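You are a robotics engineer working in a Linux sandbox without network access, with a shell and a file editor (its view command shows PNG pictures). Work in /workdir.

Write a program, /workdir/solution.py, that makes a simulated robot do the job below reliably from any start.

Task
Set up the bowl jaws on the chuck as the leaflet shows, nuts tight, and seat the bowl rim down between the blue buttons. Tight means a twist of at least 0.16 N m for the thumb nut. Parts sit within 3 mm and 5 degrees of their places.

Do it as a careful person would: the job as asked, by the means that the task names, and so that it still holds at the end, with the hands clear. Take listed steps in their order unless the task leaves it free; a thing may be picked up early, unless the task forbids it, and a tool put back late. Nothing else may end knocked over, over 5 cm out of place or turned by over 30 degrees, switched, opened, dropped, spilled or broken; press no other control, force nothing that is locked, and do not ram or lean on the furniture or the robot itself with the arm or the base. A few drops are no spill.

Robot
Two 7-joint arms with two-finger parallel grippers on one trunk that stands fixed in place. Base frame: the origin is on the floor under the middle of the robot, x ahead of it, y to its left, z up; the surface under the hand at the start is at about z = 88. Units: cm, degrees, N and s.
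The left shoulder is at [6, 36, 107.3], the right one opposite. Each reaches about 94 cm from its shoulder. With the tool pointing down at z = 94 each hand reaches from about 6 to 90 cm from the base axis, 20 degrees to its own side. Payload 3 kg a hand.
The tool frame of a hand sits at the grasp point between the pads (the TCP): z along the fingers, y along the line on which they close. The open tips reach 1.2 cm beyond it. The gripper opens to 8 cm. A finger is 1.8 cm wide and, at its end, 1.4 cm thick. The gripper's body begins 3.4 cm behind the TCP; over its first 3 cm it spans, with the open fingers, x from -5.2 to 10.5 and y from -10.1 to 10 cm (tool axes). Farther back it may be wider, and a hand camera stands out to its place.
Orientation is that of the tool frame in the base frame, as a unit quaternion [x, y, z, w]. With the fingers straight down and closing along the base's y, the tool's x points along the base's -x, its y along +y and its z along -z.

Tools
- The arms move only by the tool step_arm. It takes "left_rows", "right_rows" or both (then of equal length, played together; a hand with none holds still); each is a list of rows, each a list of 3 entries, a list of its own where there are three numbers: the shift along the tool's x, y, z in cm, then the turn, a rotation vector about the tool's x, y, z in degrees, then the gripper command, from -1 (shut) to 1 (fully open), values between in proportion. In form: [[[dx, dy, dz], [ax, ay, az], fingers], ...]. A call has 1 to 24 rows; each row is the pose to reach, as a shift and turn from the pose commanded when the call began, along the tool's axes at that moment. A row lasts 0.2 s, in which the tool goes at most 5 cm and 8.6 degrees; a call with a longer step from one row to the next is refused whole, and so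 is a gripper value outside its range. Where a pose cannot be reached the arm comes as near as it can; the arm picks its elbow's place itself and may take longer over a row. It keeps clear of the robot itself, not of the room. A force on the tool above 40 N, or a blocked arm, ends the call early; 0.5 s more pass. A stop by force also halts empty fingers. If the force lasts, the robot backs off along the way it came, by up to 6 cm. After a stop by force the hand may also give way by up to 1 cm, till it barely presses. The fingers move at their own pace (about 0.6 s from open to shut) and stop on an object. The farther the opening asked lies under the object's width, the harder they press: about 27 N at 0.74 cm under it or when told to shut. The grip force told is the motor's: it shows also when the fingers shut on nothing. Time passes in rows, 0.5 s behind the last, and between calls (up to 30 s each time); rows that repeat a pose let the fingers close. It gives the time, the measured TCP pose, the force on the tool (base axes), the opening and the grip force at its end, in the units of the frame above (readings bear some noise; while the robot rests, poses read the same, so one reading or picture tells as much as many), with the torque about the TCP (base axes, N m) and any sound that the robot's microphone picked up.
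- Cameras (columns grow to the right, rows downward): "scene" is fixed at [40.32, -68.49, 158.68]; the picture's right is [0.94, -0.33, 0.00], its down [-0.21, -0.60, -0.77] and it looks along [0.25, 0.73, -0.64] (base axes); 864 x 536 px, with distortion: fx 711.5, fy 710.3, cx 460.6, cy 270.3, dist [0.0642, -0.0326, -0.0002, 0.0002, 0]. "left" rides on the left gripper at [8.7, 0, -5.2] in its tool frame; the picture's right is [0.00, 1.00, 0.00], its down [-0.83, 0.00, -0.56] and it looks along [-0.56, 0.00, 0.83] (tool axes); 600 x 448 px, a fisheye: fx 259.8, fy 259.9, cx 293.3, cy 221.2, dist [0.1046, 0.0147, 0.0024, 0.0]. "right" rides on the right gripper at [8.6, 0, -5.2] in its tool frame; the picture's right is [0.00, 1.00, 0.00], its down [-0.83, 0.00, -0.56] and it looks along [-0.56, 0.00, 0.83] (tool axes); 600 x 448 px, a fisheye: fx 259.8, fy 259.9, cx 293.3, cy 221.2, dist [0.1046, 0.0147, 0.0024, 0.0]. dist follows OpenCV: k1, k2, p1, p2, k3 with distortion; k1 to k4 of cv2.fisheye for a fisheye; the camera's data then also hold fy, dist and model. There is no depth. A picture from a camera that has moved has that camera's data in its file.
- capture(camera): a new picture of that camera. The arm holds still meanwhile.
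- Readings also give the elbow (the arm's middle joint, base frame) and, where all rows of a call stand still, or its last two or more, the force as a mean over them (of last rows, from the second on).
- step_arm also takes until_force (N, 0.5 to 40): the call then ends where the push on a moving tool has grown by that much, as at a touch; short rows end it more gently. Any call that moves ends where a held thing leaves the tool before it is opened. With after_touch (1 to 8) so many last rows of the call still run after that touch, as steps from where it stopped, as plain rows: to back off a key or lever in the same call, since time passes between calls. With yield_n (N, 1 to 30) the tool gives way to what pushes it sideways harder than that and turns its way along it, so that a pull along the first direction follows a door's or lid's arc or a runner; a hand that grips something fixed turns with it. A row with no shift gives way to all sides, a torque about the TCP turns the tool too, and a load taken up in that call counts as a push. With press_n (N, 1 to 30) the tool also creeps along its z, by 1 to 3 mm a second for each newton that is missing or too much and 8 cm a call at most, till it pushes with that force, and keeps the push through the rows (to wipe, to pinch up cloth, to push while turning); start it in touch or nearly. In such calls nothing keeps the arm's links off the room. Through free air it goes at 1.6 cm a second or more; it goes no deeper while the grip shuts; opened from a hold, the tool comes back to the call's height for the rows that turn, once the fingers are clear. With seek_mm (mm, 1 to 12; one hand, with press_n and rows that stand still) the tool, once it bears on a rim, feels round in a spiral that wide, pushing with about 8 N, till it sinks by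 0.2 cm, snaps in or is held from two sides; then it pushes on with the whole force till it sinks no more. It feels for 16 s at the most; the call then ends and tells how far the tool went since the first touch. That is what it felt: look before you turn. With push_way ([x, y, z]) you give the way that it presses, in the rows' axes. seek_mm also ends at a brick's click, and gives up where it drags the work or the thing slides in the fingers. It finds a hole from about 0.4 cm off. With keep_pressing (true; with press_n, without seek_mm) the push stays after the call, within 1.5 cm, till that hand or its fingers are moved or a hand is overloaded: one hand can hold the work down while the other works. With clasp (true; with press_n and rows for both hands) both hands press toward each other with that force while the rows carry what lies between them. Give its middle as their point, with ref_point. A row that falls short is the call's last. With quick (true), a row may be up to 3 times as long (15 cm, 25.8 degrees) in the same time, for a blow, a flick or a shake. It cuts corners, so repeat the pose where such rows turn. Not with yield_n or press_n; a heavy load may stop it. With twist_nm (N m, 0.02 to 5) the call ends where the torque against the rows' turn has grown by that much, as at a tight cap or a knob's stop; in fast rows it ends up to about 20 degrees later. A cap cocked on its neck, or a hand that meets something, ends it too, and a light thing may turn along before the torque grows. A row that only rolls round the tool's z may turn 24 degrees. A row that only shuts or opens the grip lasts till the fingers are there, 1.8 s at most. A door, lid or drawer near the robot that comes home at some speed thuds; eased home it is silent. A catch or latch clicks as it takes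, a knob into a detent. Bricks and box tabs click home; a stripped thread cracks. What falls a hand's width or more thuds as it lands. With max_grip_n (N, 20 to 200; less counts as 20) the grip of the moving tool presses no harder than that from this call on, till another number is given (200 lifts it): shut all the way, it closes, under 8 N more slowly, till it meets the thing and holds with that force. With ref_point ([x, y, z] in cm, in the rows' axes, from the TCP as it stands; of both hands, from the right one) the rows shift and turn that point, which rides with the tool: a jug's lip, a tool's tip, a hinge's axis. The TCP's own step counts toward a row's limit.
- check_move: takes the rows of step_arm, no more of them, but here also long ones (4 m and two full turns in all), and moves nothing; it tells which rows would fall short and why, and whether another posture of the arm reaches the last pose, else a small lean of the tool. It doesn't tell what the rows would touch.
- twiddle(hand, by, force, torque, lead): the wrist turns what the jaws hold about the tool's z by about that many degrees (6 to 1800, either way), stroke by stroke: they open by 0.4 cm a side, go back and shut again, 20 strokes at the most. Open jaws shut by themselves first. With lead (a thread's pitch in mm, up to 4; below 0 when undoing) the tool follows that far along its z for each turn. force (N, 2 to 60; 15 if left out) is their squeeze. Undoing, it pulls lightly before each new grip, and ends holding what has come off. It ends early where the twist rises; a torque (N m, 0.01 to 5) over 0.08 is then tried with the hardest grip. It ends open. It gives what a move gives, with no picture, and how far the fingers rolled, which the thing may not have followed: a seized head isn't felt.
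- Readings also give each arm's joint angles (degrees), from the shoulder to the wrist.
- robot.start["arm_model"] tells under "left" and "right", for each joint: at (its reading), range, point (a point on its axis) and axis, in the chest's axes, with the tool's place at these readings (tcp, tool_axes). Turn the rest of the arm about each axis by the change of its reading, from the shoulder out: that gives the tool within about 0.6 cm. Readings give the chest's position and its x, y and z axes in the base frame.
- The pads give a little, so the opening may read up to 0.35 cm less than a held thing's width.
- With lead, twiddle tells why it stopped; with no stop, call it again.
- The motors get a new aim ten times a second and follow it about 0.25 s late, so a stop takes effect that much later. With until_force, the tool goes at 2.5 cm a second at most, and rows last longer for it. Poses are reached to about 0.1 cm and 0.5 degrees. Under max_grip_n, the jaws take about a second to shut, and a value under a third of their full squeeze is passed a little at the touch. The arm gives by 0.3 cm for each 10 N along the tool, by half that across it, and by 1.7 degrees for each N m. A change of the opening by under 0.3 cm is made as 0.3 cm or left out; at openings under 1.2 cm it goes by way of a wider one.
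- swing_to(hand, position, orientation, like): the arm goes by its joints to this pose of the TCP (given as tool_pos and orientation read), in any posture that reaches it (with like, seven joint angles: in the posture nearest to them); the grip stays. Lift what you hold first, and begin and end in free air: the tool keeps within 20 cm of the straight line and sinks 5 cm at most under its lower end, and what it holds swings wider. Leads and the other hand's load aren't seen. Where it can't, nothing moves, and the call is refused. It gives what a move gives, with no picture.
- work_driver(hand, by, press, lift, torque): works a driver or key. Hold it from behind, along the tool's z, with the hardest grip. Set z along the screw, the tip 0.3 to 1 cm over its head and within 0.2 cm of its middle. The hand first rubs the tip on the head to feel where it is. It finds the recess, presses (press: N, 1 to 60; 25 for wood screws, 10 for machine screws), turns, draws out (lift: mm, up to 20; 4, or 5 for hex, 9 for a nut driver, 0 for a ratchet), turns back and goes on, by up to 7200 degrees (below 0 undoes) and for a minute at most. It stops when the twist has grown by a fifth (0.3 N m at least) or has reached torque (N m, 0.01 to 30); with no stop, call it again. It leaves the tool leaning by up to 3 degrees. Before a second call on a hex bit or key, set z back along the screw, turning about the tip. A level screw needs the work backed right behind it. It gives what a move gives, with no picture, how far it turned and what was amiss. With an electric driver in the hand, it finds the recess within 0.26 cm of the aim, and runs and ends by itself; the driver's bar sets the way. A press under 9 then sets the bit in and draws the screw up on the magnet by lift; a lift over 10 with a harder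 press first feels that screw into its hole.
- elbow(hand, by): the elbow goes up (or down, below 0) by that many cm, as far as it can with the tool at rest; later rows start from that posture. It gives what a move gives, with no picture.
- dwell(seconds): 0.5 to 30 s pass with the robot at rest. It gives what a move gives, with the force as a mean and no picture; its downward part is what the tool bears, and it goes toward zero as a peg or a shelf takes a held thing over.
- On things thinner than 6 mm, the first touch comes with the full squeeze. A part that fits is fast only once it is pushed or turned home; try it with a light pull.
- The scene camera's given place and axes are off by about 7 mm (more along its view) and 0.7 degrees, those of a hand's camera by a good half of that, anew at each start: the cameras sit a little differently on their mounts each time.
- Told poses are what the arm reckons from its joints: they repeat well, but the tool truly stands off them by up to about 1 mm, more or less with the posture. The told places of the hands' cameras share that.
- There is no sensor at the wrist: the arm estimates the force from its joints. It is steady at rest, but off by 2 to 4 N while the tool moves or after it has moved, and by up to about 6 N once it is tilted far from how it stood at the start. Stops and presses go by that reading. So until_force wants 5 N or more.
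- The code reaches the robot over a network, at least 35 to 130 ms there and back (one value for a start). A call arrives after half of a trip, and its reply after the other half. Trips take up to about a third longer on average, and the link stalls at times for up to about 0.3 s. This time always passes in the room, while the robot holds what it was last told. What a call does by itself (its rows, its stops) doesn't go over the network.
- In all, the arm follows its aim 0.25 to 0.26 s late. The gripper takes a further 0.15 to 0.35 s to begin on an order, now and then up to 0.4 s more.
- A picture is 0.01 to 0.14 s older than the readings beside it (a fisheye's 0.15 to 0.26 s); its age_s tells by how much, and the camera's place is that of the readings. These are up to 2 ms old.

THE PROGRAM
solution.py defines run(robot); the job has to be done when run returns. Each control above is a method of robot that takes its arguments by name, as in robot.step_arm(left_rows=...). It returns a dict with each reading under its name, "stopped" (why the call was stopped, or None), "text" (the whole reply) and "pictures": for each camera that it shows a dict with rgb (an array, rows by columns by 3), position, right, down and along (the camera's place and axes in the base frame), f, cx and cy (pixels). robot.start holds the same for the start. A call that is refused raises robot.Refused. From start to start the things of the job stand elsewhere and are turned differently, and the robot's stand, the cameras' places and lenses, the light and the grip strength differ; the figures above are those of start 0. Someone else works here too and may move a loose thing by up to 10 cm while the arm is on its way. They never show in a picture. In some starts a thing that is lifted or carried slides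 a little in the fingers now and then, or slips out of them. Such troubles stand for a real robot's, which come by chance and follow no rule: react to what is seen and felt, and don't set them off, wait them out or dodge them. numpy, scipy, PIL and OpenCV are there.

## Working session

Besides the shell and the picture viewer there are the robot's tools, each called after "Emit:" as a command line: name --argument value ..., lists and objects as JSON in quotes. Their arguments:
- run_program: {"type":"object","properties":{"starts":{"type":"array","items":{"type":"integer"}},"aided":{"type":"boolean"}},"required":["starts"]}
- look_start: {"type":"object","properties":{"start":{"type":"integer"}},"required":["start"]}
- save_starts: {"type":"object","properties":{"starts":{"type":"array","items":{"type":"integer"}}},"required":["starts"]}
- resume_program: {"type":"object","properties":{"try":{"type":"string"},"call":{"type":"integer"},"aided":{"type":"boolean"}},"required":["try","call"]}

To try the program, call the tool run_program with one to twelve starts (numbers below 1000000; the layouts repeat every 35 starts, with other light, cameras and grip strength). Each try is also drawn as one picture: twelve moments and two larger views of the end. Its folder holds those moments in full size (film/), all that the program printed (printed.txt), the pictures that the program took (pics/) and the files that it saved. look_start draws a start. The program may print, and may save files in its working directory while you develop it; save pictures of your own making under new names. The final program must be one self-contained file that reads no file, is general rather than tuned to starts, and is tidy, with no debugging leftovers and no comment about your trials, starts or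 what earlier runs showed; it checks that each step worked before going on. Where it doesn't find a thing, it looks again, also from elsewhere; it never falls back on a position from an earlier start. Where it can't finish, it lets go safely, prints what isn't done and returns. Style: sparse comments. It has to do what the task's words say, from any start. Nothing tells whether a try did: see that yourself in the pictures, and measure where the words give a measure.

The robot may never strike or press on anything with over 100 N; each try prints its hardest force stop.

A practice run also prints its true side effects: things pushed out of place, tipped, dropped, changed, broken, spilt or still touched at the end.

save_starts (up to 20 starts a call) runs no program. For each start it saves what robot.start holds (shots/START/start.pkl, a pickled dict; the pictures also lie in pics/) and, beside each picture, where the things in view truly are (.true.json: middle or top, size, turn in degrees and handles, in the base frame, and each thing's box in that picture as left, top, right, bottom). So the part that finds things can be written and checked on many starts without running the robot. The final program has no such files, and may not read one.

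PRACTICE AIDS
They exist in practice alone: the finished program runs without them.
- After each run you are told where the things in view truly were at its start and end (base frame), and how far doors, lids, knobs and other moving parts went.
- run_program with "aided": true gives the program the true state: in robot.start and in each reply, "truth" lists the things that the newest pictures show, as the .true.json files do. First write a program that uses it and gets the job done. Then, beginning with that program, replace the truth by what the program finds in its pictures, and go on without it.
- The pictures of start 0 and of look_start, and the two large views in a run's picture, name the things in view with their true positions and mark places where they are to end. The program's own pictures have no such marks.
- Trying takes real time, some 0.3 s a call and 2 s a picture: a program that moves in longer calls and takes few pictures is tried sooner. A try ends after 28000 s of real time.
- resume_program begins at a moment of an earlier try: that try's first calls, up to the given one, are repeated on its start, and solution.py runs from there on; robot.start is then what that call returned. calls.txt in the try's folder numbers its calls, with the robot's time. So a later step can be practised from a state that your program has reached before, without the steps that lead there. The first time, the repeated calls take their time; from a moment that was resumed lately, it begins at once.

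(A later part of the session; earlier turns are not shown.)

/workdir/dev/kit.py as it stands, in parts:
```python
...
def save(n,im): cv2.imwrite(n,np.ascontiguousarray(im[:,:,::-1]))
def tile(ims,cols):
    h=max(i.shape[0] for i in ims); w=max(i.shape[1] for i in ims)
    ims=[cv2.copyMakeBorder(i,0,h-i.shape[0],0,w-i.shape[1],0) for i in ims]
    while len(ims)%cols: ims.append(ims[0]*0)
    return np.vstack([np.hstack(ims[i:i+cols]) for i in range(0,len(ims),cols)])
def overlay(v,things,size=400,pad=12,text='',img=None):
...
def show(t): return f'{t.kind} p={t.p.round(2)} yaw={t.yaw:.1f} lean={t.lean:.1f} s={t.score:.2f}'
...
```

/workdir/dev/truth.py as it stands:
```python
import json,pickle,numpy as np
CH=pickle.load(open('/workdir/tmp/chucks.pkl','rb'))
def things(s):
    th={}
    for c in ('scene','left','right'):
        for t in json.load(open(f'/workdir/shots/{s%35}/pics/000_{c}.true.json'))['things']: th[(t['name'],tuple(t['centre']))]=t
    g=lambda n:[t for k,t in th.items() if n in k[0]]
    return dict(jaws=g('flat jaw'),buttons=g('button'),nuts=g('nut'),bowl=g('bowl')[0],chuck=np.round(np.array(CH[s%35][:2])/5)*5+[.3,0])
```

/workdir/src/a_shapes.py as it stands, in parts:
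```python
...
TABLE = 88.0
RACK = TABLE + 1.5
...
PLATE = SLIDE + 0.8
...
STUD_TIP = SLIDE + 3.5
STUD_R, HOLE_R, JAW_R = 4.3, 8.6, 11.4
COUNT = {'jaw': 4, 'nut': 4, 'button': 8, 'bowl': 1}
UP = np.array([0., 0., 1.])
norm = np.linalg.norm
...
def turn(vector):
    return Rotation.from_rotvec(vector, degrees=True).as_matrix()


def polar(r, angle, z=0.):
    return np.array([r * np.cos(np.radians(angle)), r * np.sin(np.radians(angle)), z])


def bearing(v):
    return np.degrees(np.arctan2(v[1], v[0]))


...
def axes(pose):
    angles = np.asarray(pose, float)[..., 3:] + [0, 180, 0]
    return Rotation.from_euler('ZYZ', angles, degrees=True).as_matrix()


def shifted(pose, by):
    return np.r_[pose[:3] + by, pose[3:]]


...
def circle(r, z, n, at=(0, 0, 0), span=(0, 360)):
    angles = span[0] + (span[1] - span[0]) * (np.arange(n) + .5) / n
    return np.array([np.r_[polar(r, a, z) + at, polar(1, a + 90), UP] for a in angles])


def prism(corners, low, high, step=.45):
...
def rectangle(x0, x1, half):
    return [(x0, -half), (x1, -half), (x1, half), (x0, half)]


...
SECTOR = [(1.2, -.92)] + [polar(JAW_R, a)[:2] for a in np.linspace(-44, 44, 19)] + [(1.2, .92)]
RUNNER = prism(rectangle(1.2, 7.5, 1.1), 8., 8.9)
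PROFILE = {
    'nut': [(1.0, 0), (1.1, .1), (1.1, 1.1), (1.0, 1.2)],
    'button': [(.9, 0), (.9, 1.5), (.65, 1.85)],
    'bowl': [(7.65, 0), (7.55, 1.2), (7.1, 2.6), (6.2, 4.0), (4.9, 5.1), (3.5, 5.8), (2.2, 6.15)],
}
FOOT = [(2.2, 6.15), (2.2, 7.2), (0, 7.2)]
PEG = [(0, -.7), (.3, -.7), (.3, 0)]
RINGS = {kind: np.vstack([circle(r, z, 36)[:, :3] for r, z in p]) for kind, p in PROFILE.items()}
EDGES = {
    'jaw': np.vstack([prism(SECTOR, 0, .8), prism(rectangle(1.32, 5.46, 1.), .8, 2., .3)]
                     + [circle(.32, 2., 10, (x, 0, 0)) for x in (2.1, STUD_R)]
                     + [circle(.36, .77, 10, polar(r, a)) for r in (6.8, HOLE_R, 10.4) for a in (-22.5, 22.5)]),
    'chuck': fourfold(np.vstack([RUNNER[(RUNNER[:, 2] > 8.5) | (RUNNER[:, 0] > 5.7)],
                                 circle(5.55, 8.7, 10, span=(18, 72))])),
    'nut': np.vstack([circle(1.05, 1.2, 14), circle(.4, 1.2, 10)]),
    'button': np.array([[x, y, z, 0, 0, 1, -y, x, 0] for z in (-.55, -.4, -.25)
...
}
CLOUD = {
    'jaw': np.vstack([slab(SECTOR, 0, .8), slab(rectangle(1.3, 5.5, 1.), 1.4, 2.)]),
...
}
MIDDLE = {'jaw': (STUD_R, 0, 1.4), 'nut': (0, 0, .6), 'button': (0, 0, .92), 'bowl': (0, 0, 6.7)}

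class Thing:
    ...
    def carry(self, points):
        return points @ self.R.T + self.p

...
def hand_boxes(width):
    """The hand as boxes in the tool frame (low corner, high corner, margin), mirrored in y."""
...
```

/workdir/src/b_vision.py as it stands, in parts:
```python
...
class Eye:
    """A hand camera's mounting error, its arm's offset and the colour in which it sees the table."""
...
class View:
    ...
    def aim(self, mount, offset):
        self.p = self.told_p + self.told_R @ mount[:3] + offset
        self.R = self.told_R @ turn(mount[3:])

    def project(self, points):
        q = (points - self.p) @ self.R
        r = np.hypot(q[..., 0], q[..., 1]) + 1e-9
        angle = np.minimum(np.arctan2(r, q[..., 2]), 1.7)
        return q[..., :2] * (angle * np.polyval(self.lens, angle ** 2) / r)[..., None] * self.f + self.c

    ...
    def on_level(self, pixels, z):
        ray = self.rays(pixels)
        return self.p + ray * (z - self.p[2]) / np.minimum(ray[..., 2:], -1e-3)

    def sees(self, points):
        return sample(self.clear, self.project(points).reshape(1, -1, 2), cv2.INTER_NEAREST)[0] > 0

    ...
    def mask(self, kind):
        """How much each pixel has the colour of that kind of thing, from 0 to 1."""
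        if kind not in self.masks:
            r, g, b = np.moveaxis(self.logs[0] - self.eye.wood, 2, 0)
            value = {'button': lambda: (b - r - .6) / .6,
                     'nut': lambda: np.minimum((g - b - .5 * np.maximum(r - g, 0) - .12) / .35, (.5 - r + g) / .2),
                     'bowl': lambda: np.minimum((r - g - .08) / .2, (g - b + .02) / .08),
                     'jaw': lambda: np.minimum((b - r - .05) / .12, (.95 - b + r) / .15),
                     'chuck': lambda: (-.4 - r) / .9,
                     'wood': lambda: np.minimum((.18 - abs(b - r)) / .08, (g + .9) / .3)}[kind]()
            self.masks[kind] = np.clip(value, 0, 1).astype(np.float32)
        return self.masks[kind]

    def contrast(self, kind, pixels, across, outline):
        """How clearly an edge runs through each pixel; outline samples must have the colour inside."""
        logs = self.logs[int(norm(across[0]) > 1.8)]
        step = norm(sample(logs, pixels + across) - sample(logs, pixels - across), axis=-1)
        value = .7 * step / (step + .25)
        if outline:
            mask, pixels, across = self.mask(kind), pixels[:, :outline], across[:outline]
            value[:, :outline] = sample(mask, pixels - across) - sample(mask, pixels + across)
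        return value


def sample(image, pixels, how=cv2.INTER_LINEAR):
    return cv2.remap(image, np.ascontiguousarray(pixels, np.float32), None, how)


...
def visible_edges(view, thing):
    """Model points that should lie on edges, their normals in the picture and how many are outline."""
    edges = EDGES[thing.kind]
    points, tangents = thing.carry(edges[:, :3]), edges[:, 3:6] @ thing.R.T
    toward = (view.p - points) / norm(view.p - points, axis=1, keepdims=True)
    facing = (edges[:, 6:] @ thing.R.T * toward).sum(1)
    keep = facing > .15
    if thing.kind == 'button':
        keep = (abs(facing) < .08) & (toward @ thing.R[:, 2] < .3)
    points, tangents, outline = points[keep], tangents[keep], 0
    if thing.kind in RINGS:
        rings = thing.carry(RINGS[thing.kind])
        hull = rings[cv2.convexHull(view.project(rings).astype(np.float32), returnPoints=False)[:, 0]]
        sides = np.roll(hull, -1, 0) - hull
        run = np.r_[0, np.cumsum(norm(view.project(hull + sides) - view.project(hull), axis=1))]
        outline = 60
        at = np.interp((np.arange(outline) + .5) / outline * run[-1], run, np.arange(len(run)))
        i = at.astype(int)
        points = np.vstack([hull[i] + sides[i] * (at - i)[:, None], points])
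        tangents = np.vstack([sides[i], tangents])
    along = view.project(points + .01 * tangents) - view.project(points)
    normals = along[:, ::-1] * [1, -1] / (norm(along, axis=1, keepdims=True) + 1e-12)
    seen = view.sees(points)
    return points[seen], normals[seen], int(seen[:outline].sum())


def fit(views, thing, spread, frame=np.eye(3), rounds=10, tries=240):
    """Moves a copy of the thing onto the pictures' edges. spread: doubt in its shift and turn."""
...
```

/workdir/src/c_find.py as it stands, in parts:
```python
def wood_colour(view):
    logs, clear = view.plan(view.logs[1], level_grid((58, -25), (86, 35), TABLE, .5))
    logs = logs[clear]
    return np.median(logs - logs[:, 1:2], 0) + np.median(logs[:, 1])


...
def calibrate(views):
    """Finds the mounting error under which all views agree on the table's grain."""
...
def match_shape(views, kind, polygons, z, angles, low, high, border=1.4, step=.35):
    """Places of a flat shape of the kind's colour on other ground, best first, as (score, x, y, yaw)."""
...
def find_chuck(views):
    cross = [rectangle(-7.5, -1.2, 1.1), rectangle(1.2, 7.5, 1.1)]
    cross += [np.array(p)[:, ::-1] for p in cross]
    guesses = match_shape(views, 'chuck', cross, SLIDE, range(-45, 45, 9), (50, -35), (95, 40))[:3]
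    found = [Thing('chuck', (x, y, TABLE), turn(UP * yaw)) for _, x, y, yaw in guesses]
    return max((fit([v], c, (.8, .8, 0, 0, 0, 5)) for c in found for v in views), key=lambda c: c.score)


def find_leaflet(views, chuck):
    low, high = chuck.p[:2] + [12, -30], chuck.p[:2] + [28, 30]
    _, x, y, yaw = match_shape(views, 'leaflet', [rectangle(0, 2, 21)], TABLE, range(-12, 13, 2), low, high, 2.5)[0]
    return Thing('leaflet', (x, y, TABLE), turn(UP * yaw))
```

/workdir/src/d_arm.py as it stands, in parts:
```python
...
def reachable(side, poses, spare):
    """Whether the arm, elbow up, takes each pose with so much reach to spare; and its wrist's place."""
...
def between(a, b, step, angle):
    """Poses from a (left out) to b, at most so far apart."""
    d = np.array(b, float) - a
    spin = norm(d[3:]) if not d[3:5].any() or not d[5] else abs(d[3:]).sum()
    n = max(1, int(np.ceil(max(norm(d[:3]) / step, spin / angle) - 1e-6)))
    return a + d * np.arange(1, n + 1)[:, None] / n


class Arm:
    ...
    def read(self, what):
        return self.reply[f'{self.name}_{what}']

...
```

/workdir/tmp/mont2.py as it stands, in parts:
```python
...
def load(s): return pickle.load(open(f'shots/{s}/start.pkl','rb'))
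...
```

```bash
cd /workdir; python - <<'E'
s=open('src/a_shapes.py').read()
s=s.replace("RUNNER = prism(rectangle(1.2, 7.5, 1.1), 8., 8.9)","RUNNER = prism(rectangle(1.2, 7.5, 1.1), 7.82, 8.74)").replace("circle(5.55, 8.7, 10,","circle(5.55, 8.55, 10,")
open('src/a_shapes.py','w').write(s)
E
cat >> dev/kit.py <<'E'
def calibrated(st,run='017'):
    f=f'/workdir/runs/{run}_start{st}/views.pkl'; L=pickle.load(open(f,'rb')); out={}
    for h in ('left','right'):
        e=Eye(); V=[View(p,e,t,w) for n,p,t,w in L if n==h]; e.wood=wood_colour(V[0]); g=f+h+'.npy'
        if not os.path.exists(g): calibrate(V); np.save(g,e.mount)
        e.mount=np.load(g)
        for v in V: v.aim(e.mount,0)
        out[h]=V
    return out
def coord(f,x,steps,names,its=5):
    x=np.array(x,float)
    for it in range(its):
        for i in range(len(x)):
            d=np.linspace(-1,1,9)*steps[i]*.6**it; s=[f(np.r_[x[:i],x[i]+k,x[i+1:]]) for k in d]; x[i]+=d[np.argmax(s)]
    print({n:round(float(a),2) for n,a in zip(names,x)},round(float(f(x)),3)); return x
def escore(views,t,gap=1.2):
    s=0
    for v in views:
        p,n,o=visible_edges(v,t)
        if len(p)>10: s+=v.contrast(t.kind,v.project(p)[None],n*gap,o).mean()
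    return s/len(views)
E
cat > tmp/a.py <<'E'
import sys; sys.path.insert(0,'/workdir/dev')
from kit import *
D=calibrated(2); V=D['right']+D['left'][6:]
def setp(k,p): RINGS[k]=np.vstack([circle(r,z,48)[:,:3] for r,z in p])
def fb(x):
    setp('bowl',list(zip(x[4:],(0,.6,1.5,2.5,3.5,4.5,5.3,5.9)))); EDGES['bowl']=circle(x[2],x[3],48)
    fb.t=Thing('bowl',[x[0],x[1],88]); return escore(V,fb.t)
x=coord(fb,[77.1,-13.6,2.2,7.2,7.65,7.65,7.5,7.1,6.5,5.6,4.5,3.2],[.2,.2,.3,.3]+[.3]*8,'x y fr fz 0 .6 1.5 2.5 3.5 4.5 5.3 5.9'.split()); fb(x)
ims=[overlay(V[i],fb.t,440) for i in (1,4,5,6)]
def fn(x):
    setp('nut',[(x[2]-x[4],0),(x[2],x[4]),(x[2],x[3]-x[4]),(x[2]-x[4],x[3])]); EDGES['nut']=np.vstack([circle(x[2]-x[4]/2,x[3],14),circle(x[5],x[3],10)])
    fn.t=Thing('nut',[x[0],x[1],88]); return escore(V[1:6],fn.t)
x=coord(fn,[74,-28,1.1,1.2,.1,.4],[.15,.15,.1,.1,.08,.1],'x y r h ch hole'.split()); fn(x)
ims+=[overlay(V[i],fn.t,440,6) for i in (3,5)]
def fu(x):
    setp('button',[(x[2],x[3]),(x[2],x[4]),(x[5],x[6])])
    fu.t=Thing('button',[x[0],x[1],89.5]); return escore(V[1:],fu.t)
x=coord(fu,[61.9,-9,.9,0,1.5,.65,1.85],[.15,.15,.1,.15,.2,.15,.15],'x y r z0 z1 r2 z2'.split()); fu(x)
t=Thing('button',[65,-14.3,88.9],turn(UP*-99)@turn([0,90,0]))
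ts=[fit(V[3:6],Thing('button',[65,-14.3,88.9]-polar(.9,a),turn(UP*a)@turn([0,90,0])),(.4,.4,0,0,0,15)) for a in range(0,360,45)]
print([round(t.score,2) for t in ts]); t=max(ts,key=lambda t:t.score); print(show(t),t.middle,bearing(t.R[:,2]))
ims+=[overlay(V[4],t,440,10),overlay(V[3],t,440,10)]
save('/workdir/tmp/s.png',tile(ims,4))
E
python tmp/a.py
```

```text
{'x': 77.1, 'y': -13.57, 'fr': 2.47, 'fz': 7.13, '0': 7.57, '.6': 7.66, '1.5': 7.62, '2.5': 7.42, '3.5': 7.03, '4.5': 6.23, '5.3': 5.15, '5.9': 2.51} 0.553
{'x': 74.04, 'y': -27.94, 'r': 1.08, 'h': 1.15, 'ch': 0.08, 'hole': 0.29} 0.774
{'x': 61.89, 'y': -8.95, 'r': 0.84, 'z0': 0.18, 'z1': 1.47, 'r2': 0.6, 'z2': 1.83} 0.608
[np.float64(0.76), np.float64(0.4), np.float64(0.37), np.float64(0.58), np.float64(0.58), np.float64(0.37), np.float64(0.39), np.float64(0.76)]
button p=[ 64.41 -14.13  88.9 ] yaw=-10.3 lean=90.0 s=0.76 [ 65.31386019 -14.29714771  88.9       ] -10.306071664933173
```

View /workdir/tmp/s.png

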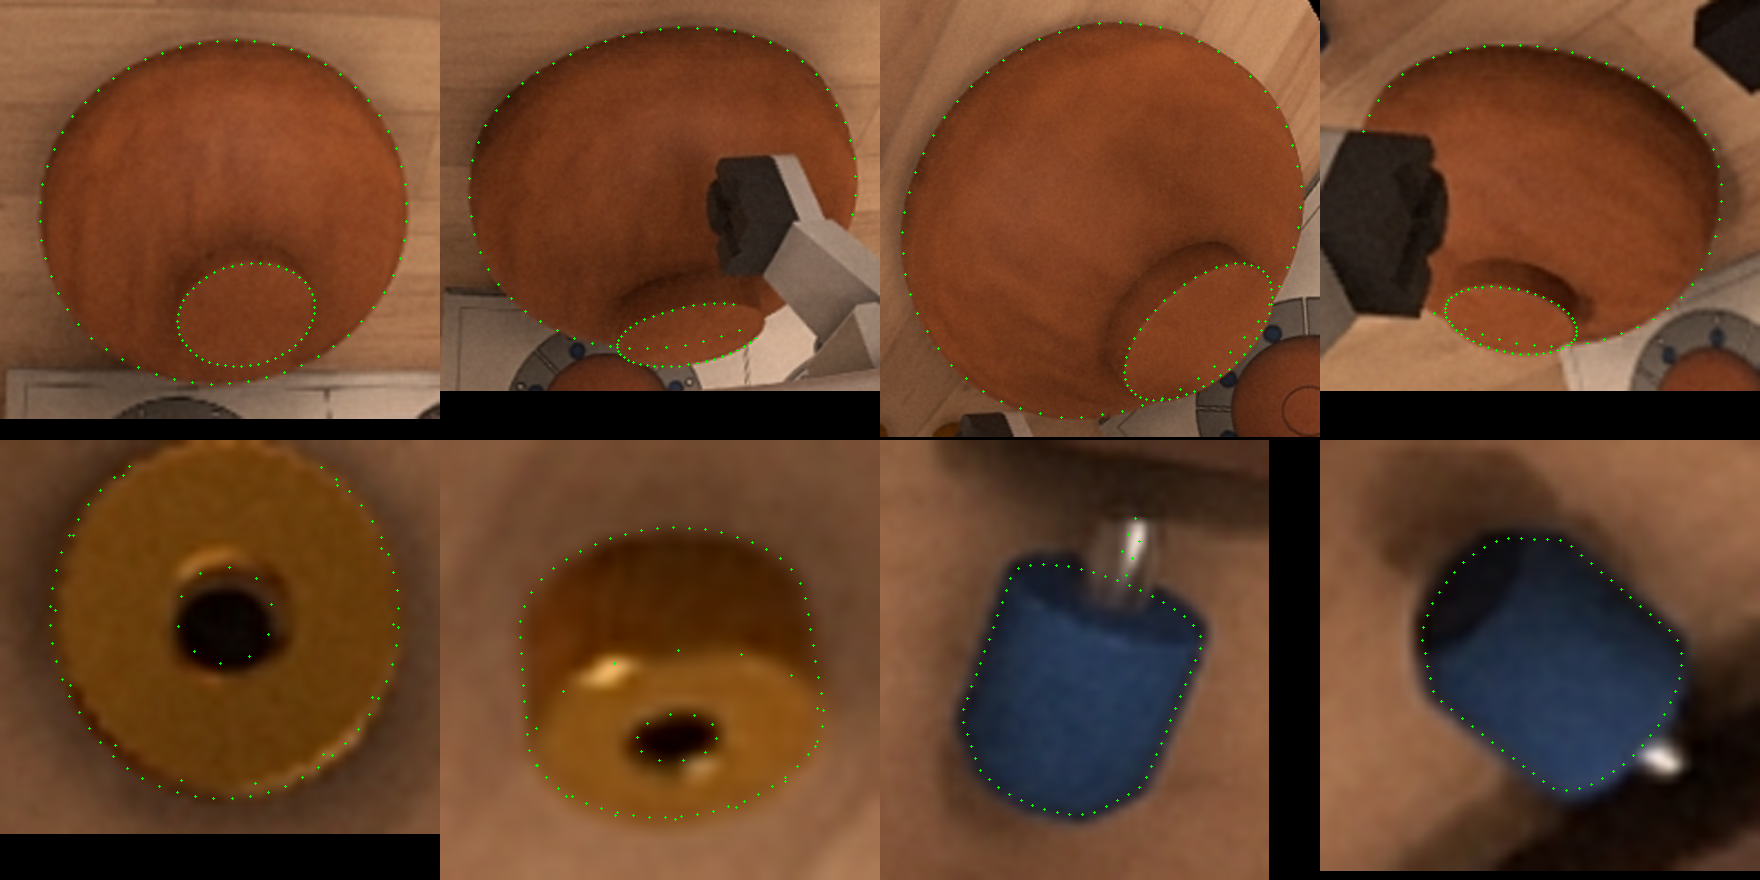

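```bash
cd /workdir/src; python - <<'E'
s=open('a_shapes.py').read()
a=s.index("PROFILE = {"); b=s.index("RINGS =")
s=s[:a]+'''PROFILE = {
    'nut': [(1.0, 0), (1.08, .08), (1.08, 1.1), (1.0, 1.18)],
    'button': [(.8, 0), (.88, .08), (.88, 1.45), (.62, 1.85)],
    'bowl': [(7.6, 0), (7.66, .6), (7.62, 1.5), (7.42, 2.5), (7.03, 3.5), (6.23, 4.5), (5.15, 5.3), (3.9, 5.85)],
}
FOOT = [(2.5, 6.15), (2.5, 7.2), (0, 7.2)]
PEG = [(0, -.7), (.3, -.7), (.3, 0)]
'''+s[b:]
a=s.index("    'nut': np.vstack([circle(1.05"); b=s.index("CLOUD = {")
s=s[:a]+'''    'nut': circle(.32, 1.15, 10),
    'button': np.zeros((0, 9)),
    'bowl': circle(2.48, 7.15, 48),
    'leaflet': np.array([[0, y, 0, 0, 1, 0, *UP] for y in range(-20, 21)]
                        + [[.5 * z, y, z, .5, 0, 1, *UP] for z in range(1, 26) for y in (-21, 21)]),
}
'''+s[b:]
s=s.replace("'bowl': (0, 0, 6.7)}","'bowl': (0, 0, 3.6)}")
open('a_shapes.py','w').write(s)
s=open('b_vision.py').read()
s=s.replace("(b - r - .6) / .6","(b - r - .6) / .45")
s=s.replace("""            value[:, :outline] = sample(mask, pixels - across) - sample(mask, pixels + across)""","""            value[:, :outline] += sample(mask, pixels - across) - sample(mask, pixels + across)
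            value[:, :outline] *= .65""")
a=s.index("    facing = (edges"); b=s.index("    points, tangents, outline = ")
s=s[:a]+"    keep = (edges[:, 6:] @ thing.R.T * toward).sum(1) > .15\n"+s[b:]
open('b_vision.py','w').write(s)
s=open('c_find.py').read()
s=s.replace("""    return Thing('leaflet', (x, y, TABLE), turn(UP * yaw))
""","""    guesses = [Thing('leaflet', (x, y + d, TABLE), turn(UP * yaw)) for d in range(-9, 10, 2)]
    return max((fit(views, g, (.6, 1., 0, 0, 0, 2)) for g in guesses), key=lambda g: g.score)
""")
open('c_find.py','w').write(s)
s=open('d_arm.py').read()
a=s.index("    spin = norm(d[3:])"); b=s.index("    n = max(1")
s=s[:a]+"""    R = axes(a + d * np.linspace(0, 1, 13)[:, None])
    spin = 12 * np.degrees(Rotation.from_matrix(R[:-1].transpose(0, 2, 1) @ R[1:]).magnitude().max())
"""+s[b:]
open('d_arm.py','w').write(s)
E
cat > e_bench.py <<'E'


# The bench: what is where, and where a hand fits

GOOD = {'jaw': .27, 'chuck': .35, 'nut': .45, 'button': .45, 'bowl': .35}
ATTITUDES = {
    'nut': [(np.eye(3), .6)] + [(turn(UP * a) @ turn([0, 90, 0]), 1.08) for a in range(0, 180, 45)],
    'button': [(np.eye(3), .92), (turn([180, 0, 0]), .93)]
              + [(turn(UP * a) @ turn([0, 90, 0]), .88) for a in range(0, 360, 45)],
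}


def with_middle(kind, middle, R):
    return Thing(kind, middle - R @ MIDDLE[kind], R)


def resting_doubt(thing, shift):
    return shift, shift, 0, 0, 0, 8 * shift if thing.kind == 'jaw' else 15 * (45 < thing.lean < 135)


class Bench:
    def __init__(self, chuck, leaflet):
        self.chuck, self.leaflet, self.rack = chuck, leaflet, None
        self.loose, self.fitted = [], []

    def things(self):
        return [self.chuck, self.leaflet] + [self.rack] * bool(self.rack) + self.loose + self.fitted

    def known(self, kind):
        return [t for t in self.loose + self.fitted if t.kind == kind]

    def cloud(self, skip=None):
        return np.vstack([t.cloud for t in self.things() if t is not skip])

    def from_chuck(self, point):
        return norm((point - self.chuck.p)[:2])

    def in_sight(self, view, thing):
        large = [t for t in self.things() if t.kind not in ('nut', 'button', 'rack')
                 and (t.kind != thing.kind or norm(t.middle - thing.middle) > 4)]
        ray, points = thing.middle - view.p, np.vstack([t.cloud for t in large]) - view.p
        along = points @ ray / norm(ray)
        off = norm(np.cross(points, ray), axis=1) / norm(ray)
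        return view.sees(thing.middle)[0] and not ((off < .9) & (along > 0) & (along < norm(ray) - 2.5)).any()

    def refit(self, views, thing, shift):
        views = sorted((v for v in views if self.in_sight(v, thing)), key=lambda v: norm(v.p - thing.middle))
        return fit(views[:3], thing, resting_doubt(thing, shift))

    def postures(self, kind, view, pixel):
        """The ways in which a nut or button seen at this pixel may be resting."""
        on_plate = (any(t.kind == 'jaw' for t in self.fitted)
                    and self.from_chuck(view.on_level(pixel, PLATE + .8)) < JAW_R)
        on_rack = not self.rack or (abs((view.on_level(pixel, RACK + .8) - self.rack.p) @ self.rack.R)[:2]
                                    < (5, 10)).all()
        supports = [PLATE] * on_plate + [TABLE] + [RACK] * bool(on_rack and (self.rack or kind == 'button'))
        return [with_middle(kind, view.on_level(pixel, z + height), R)
                for z in supports for R, height in ATTITUDES[kind]
                if not (kind == 'button' and R[2, 2] > .5 and z == TABLE)
                and (self.rack or z == TABLE or R[2, 2] > .5)]

    def identify(self, views, guesses, shift):
        """The guess that fits best; the usual upright posture wins a near tie."""
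        found = [self.refit(views, g, shift) for g in guesses]
        return max(found, key=lambda t: t.score + .06 * (t.lean < 10))

    def candidates(self, kind, views):
        if kind == 'jaw':
            low, high = self.chuck.p[:2] + [-26, -55], self.chuck.p[:2] + [42, 55]
            for _, x, y, yaw in match_shape(views, kind, [SECTOR], TABLE + .8, range(-180, 180, 8), low, high)[:20]:
                yield [Thing(kind, (x, y, TABLE), turn(UP * yaw))]
            return
        for view in views:
            mask = np.uint8((view.mask(kind) > .5) & (view.clear > 0))
            for thing in self.known(kind):
                hull = cv2.convexHull(view.project(thing.cloud).astype(np.int32))
                cv2.fillConvexPoly(mask, hull, 0)
                cv2.polylines(mask, [hull], True, 0, 4)
            _, _, stats, centres = cv2.connectedComponentsWithStats(cv2.morphologyEx(mask, cv2.MORPH_OPEN, None))
            for area, pixel in zip(stats[1:, cv2.CC_STAT_AREA], centres[1:]):
                place = view.on_level(pixel, TABLE + MIDDLE[kind][2])
                size = np.sqrt(area) * norm(place - view.p) / view.f[0]
                if kind == 'bowl' and 7 < size < 20:
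                    yield [with_middle(kind, place, np.eye(3))]
                elif kind != 'bowl' and .9 < size < 6 and norm(place - view.p) < 65:
                    yield self.postures(kind, view, pixel)

    def discover(self, kind, views):
        """Adds things of that kind that the views show and that are not known yet; True if none is missing."""
        apart, found = {'jaw': 5., 'bowl': 10.}.get(kind, 1.5), []
        for guesses in self.candidates(kind, views):
            guesses = [g for g in guesses if self.from_chuck(g.p) < 65 and g.middle[0] > self.chuck.p[0] - 22]
            if guesses and (kind == 'jaw' or all(norm(g.middle - t.middle) > apart for g in guesses for t in found)):
                thing = self.identify(views, guesses, 1.2 if kind == 'bowl' else .5)
                found += [thing] * bool(thing.score > GOOD[kind])
        for thing in sorted(found, key=lambda t: -t.score):
            others = self.known(kind)
            if len(others) < COUNT[kind] and all(norm(thing.middle - t.middle) > apart for t in others):
                self.loose.append(thing)
        return len(self.known(kind)) == COUNT[kind]

    def locate_rack(self):
        standing = np.float32([t.p[:2] for t in self.loose if t.kind == 'button' and t.lean < 10])
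        if len(standing) > 4:
            centre, (a, b), angle = cv2.minAreaRect(standing)
            self.rack = Thing('rack', (*centre, TABLE), turn(UP * (angle + 90 * (a > b))))


class Room:
    """The free space round the bench's things, for one arm."""

    def __init__(self, bench, side, skip=None):
        self.bench, self.side, self.cloud = bench, side, bench.cloud(skip)
        self.tree = cKDTree(self.cloud)

    def free(self, poses, opening, load=None, margin=0., spare=.9):
        poses = np.atleast_2d(poses)
        fine, wrists = reachable(self.side, poses, spare)[:2]
        if not fine.all() or wrists[:, 2].min() < TABLE + 8 or self.tree.query(wrists)[0].min() < 8:
            return False
        boxes = hand_boxes(opening)
        low = np.array([np.subtract(a, m + margin) for a, _, m in boxes])
        high = np.array([np.add(b, m + margin) for _, b, m in boxes])
        for pose, R in zip(poses, axes(poses)):
            bottom = pose[2] + lowest(R, low, high)
            points = (self.cloud[self.cloud[:, 2] > bottom] - pose[:3]) @ R
            points[:, 1] = abs(points[:, 1])
            points = points[((points > low.min(0)) & (points < high.max(0))).all(1)][:, None]
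            if bottom < TABLE or ((points > low) & (points < high)).all(2).any():
                return False
            if load:
                points = load.cloud[::2] @ R.T + pose[:3]
                gap = self.tree.query(points, distance_upper_bound=3)[0].min()
                if points[:, 2].min() < TABLE + .2 or gap < .45 + margin:
                    return False
        return True

    def passable(self, path, *args, **options):
        poses = np.vstack([between(a, b, 1.2, 6) for a, b in zip(path, path[1:])])
        return self.free(poses[::-1], *args, **options)

    def way_out(self, contact, rises, opening, load=None, spare=.9):
        """Poses that lead from a contact straight up to a hover and on to the travelling height."""
        if not self.free(contact, opening, spare=spare):
            return None
        R = axes(contact)
        boxes = np.array([box[:2] for box in hand_boxes(opening)])
        depth = min(lowest(R, boxes[:, 0], boxes[:, 1]), (load.cloud @ R[2]).min() if load else 0)
        height = STUD_TIP + 1.6 - depth
        outward, home = polar(1, bearing(contact[:3] - self.bench.chuck.p)), [6, 36 * self.side, 0] - contact[:3]
        moves = [np.zeros(3), polar(3, bearing(home)), -5 * R[:, 2], 4 * outward, 8 * outward,
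                 polar(6, bearing(-R[:, 2])), polar(11, bearing(-R[:, 2]))]
        for rise in rises:
            hover = shifted(contact, rise * UP)
            if not self.passable([contact, hover], opening, spare=spare):
                continue
            for move in moves:
                aside = shifted(hover, move)
                gate = shifted(aside, UP * max(0., height - aside[2]))
                if self.passable([hover, aside, gate], opening, load, .1, spare=spare):
                    return [hover, aside, gate]
        return None

    def crossing(self, a, b, opening, load=None):
        """Poses from a to b above the work."""
        middle = (a + b) / 2
        inward = polar(1, bearing([6, 36 * self.side, 0] - middle[:3]))
        for rise, draw in ((0, 0), (3, 4), (7, 10), (14, 16)):
            lift = rise * UP + draw * inward
            for via in ([shifted(middle, lift)], [shifted(a, lift), shifted(b, lift)]):
                if self.passable([a, *via, b], opening, load, .7, spare=.4):
                    return [*via, b]
        return None


def lowest(R, low, high):
    """How far below the TCP the boxes reach."""
    side = -abs(R[2, 1]) * high[:, 1]
    return (np.minimum(low * R[2], high * R[2])[:, ::2].sum(1) + side).min()
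E
cd /workdir; cat > tmp/a.py <<'E'
import sys; sys.path.insert(0,'/workdir/dev')
from kit import *
from truth import things
for st in (2,6,15,27,33):
    D=calibrated(st); V=[D[h][i] for h in D for i in (0,1,2,3,4,6,7)]; T=things(st); t=time.time()
    c=find_chuck(D['left'][6:]); l=find_leaflet([D[h][i] for h in D for i in (0,1)],c); print(st,show(c),(l.p-c.p).round(1),round(l.yaw,1),round(l.score,2),round(time.time()-t,1))
    B=Bench(c,l)
    for k,tk in (('bowl',[T['bowl']]),('jaw',T['jaws']),('button',T['buttons']),('nut',T['nuts'])):
        COUNT[k]=30; t=time.time(); B.discover(k,V); out=[]
        for a in B.known(k):
            m=a.carry(np.array([6.3,0,1])) if k=='jaw' else a.middle
            out.append(f"{a.score:.2f}/{min(norm(m[:2]-b['centre'][:2]) for b in tk):.2f}"+(f'L{a.lean:.0f}' if a.lean>5 else ''))
        if k=='button': B.locate_rack()
        print('  ',k,' '.join(out),round(time.time()-t,1))
E
python tmp/a.py
```

```text
2 chuck p=[70.64 10.09 88.  ] yaw=-0.2 lean=0.0 s=0.52 [ 16.9 -12.1   0. ] -1.1 0.44 0.5
   bowl 0.68/0.04 0.1
   jaw 0.47/0.07 0.43/0.05 0.42/0.04 0.42/0.13 0.35/18.03 1.4
   button 0.96/0.09 0.95/0.07 0.95/0.02 0.94/0.09 0.93/0.08 0.93/0.05 0.89/0.08 0.79/0.33L90 4.0
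   nut 0.91/0.03 0.89/5.92 0.88/0.08 0.77/0.06 0.8
6 chuck p=[75.61  4.99 88.  ] yaw=-0.0 lean=0.0 s=0.52 [17.7 -8.   0. ] 0.1 0.46 0.5
   bowl 0.65/0.10 0.1
   jaw 0.48/0.16 0.48/0.09 0.44/0.07 0.43/0.03 0.37/23.23 0.28/31.88 1.5
   button 0.97/0.11 0.97/0.07 0.96/0.11 0.95/0.09 0.95/0.09 0.95/0.04 0.92/0.05 0.92/0.07 4.0
   nut 0.93/0.04 0.93/0.05 0.89/6.20 0.85/0.06 1.2
15 chuck p=[75.59 14.97 88.  ] yaw=-0.2 lean=0.0 s=0.52 [ 16.8 -11.7   0. ] 1.2 0.46 0.5
   bowl 0.63/0.11 0.1
   jaw 0.47/0.04 0.44/0.08 0.41/0.12 0.38/0.07 0.34/19.14 1.3
   button 0.96/0.05 0.96/0.04 0.95/0.03 0.95/0.04 0.94/0.03 0.93/0.04 0.92/0.01 0.91/0.03 3.8
   nut 0.90/0.08 0.87/0.08 0.80/0.10 0.78/7.86 1.0
27 chuck p=[70.57 15.09 88.  ] yaw=0.0 lean=0.0 s=0.52 [16.8 -8.8  0. ] -0.2 0.44 0.5
   bowl 0.71/0.03 0.1
   jaw 0.46/0.16 0.45/0.18 0.42/0.04 0.41/0.27 1.5
   button 0.92/0.06 0.92/0.05 0.91/0.04 0.91/0.03 0.91/0.04 0.91/0.04 0.88/0.04 0.87/0.03 4.1
   nut 0.89/0.04 0.88/16.65 0.88/0.08 0.88/0.04 0.8
33 chuck p=[70.66  5.08 88.  ] yaw=-0.0 lean=0.0 s=0.54 [17.4 -8.9  0. ] 0.1 0.46 0.5
   bowl 0.65/0.11 0.1
   jaw 0.50/0.10 0.47/0.11 0.45/0.07 0.42/0.04 1.4
   button 0.94/0.05 0.93/0.06 0.93/0.06 0.89/0.07 0.89/0.09 0.88/0.08 0.87/0.06 0.86/0.08 4.3
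   nut 0.87/0.07 0.86/0.11 0.85/0.11 0.85/5.29 1.0
```

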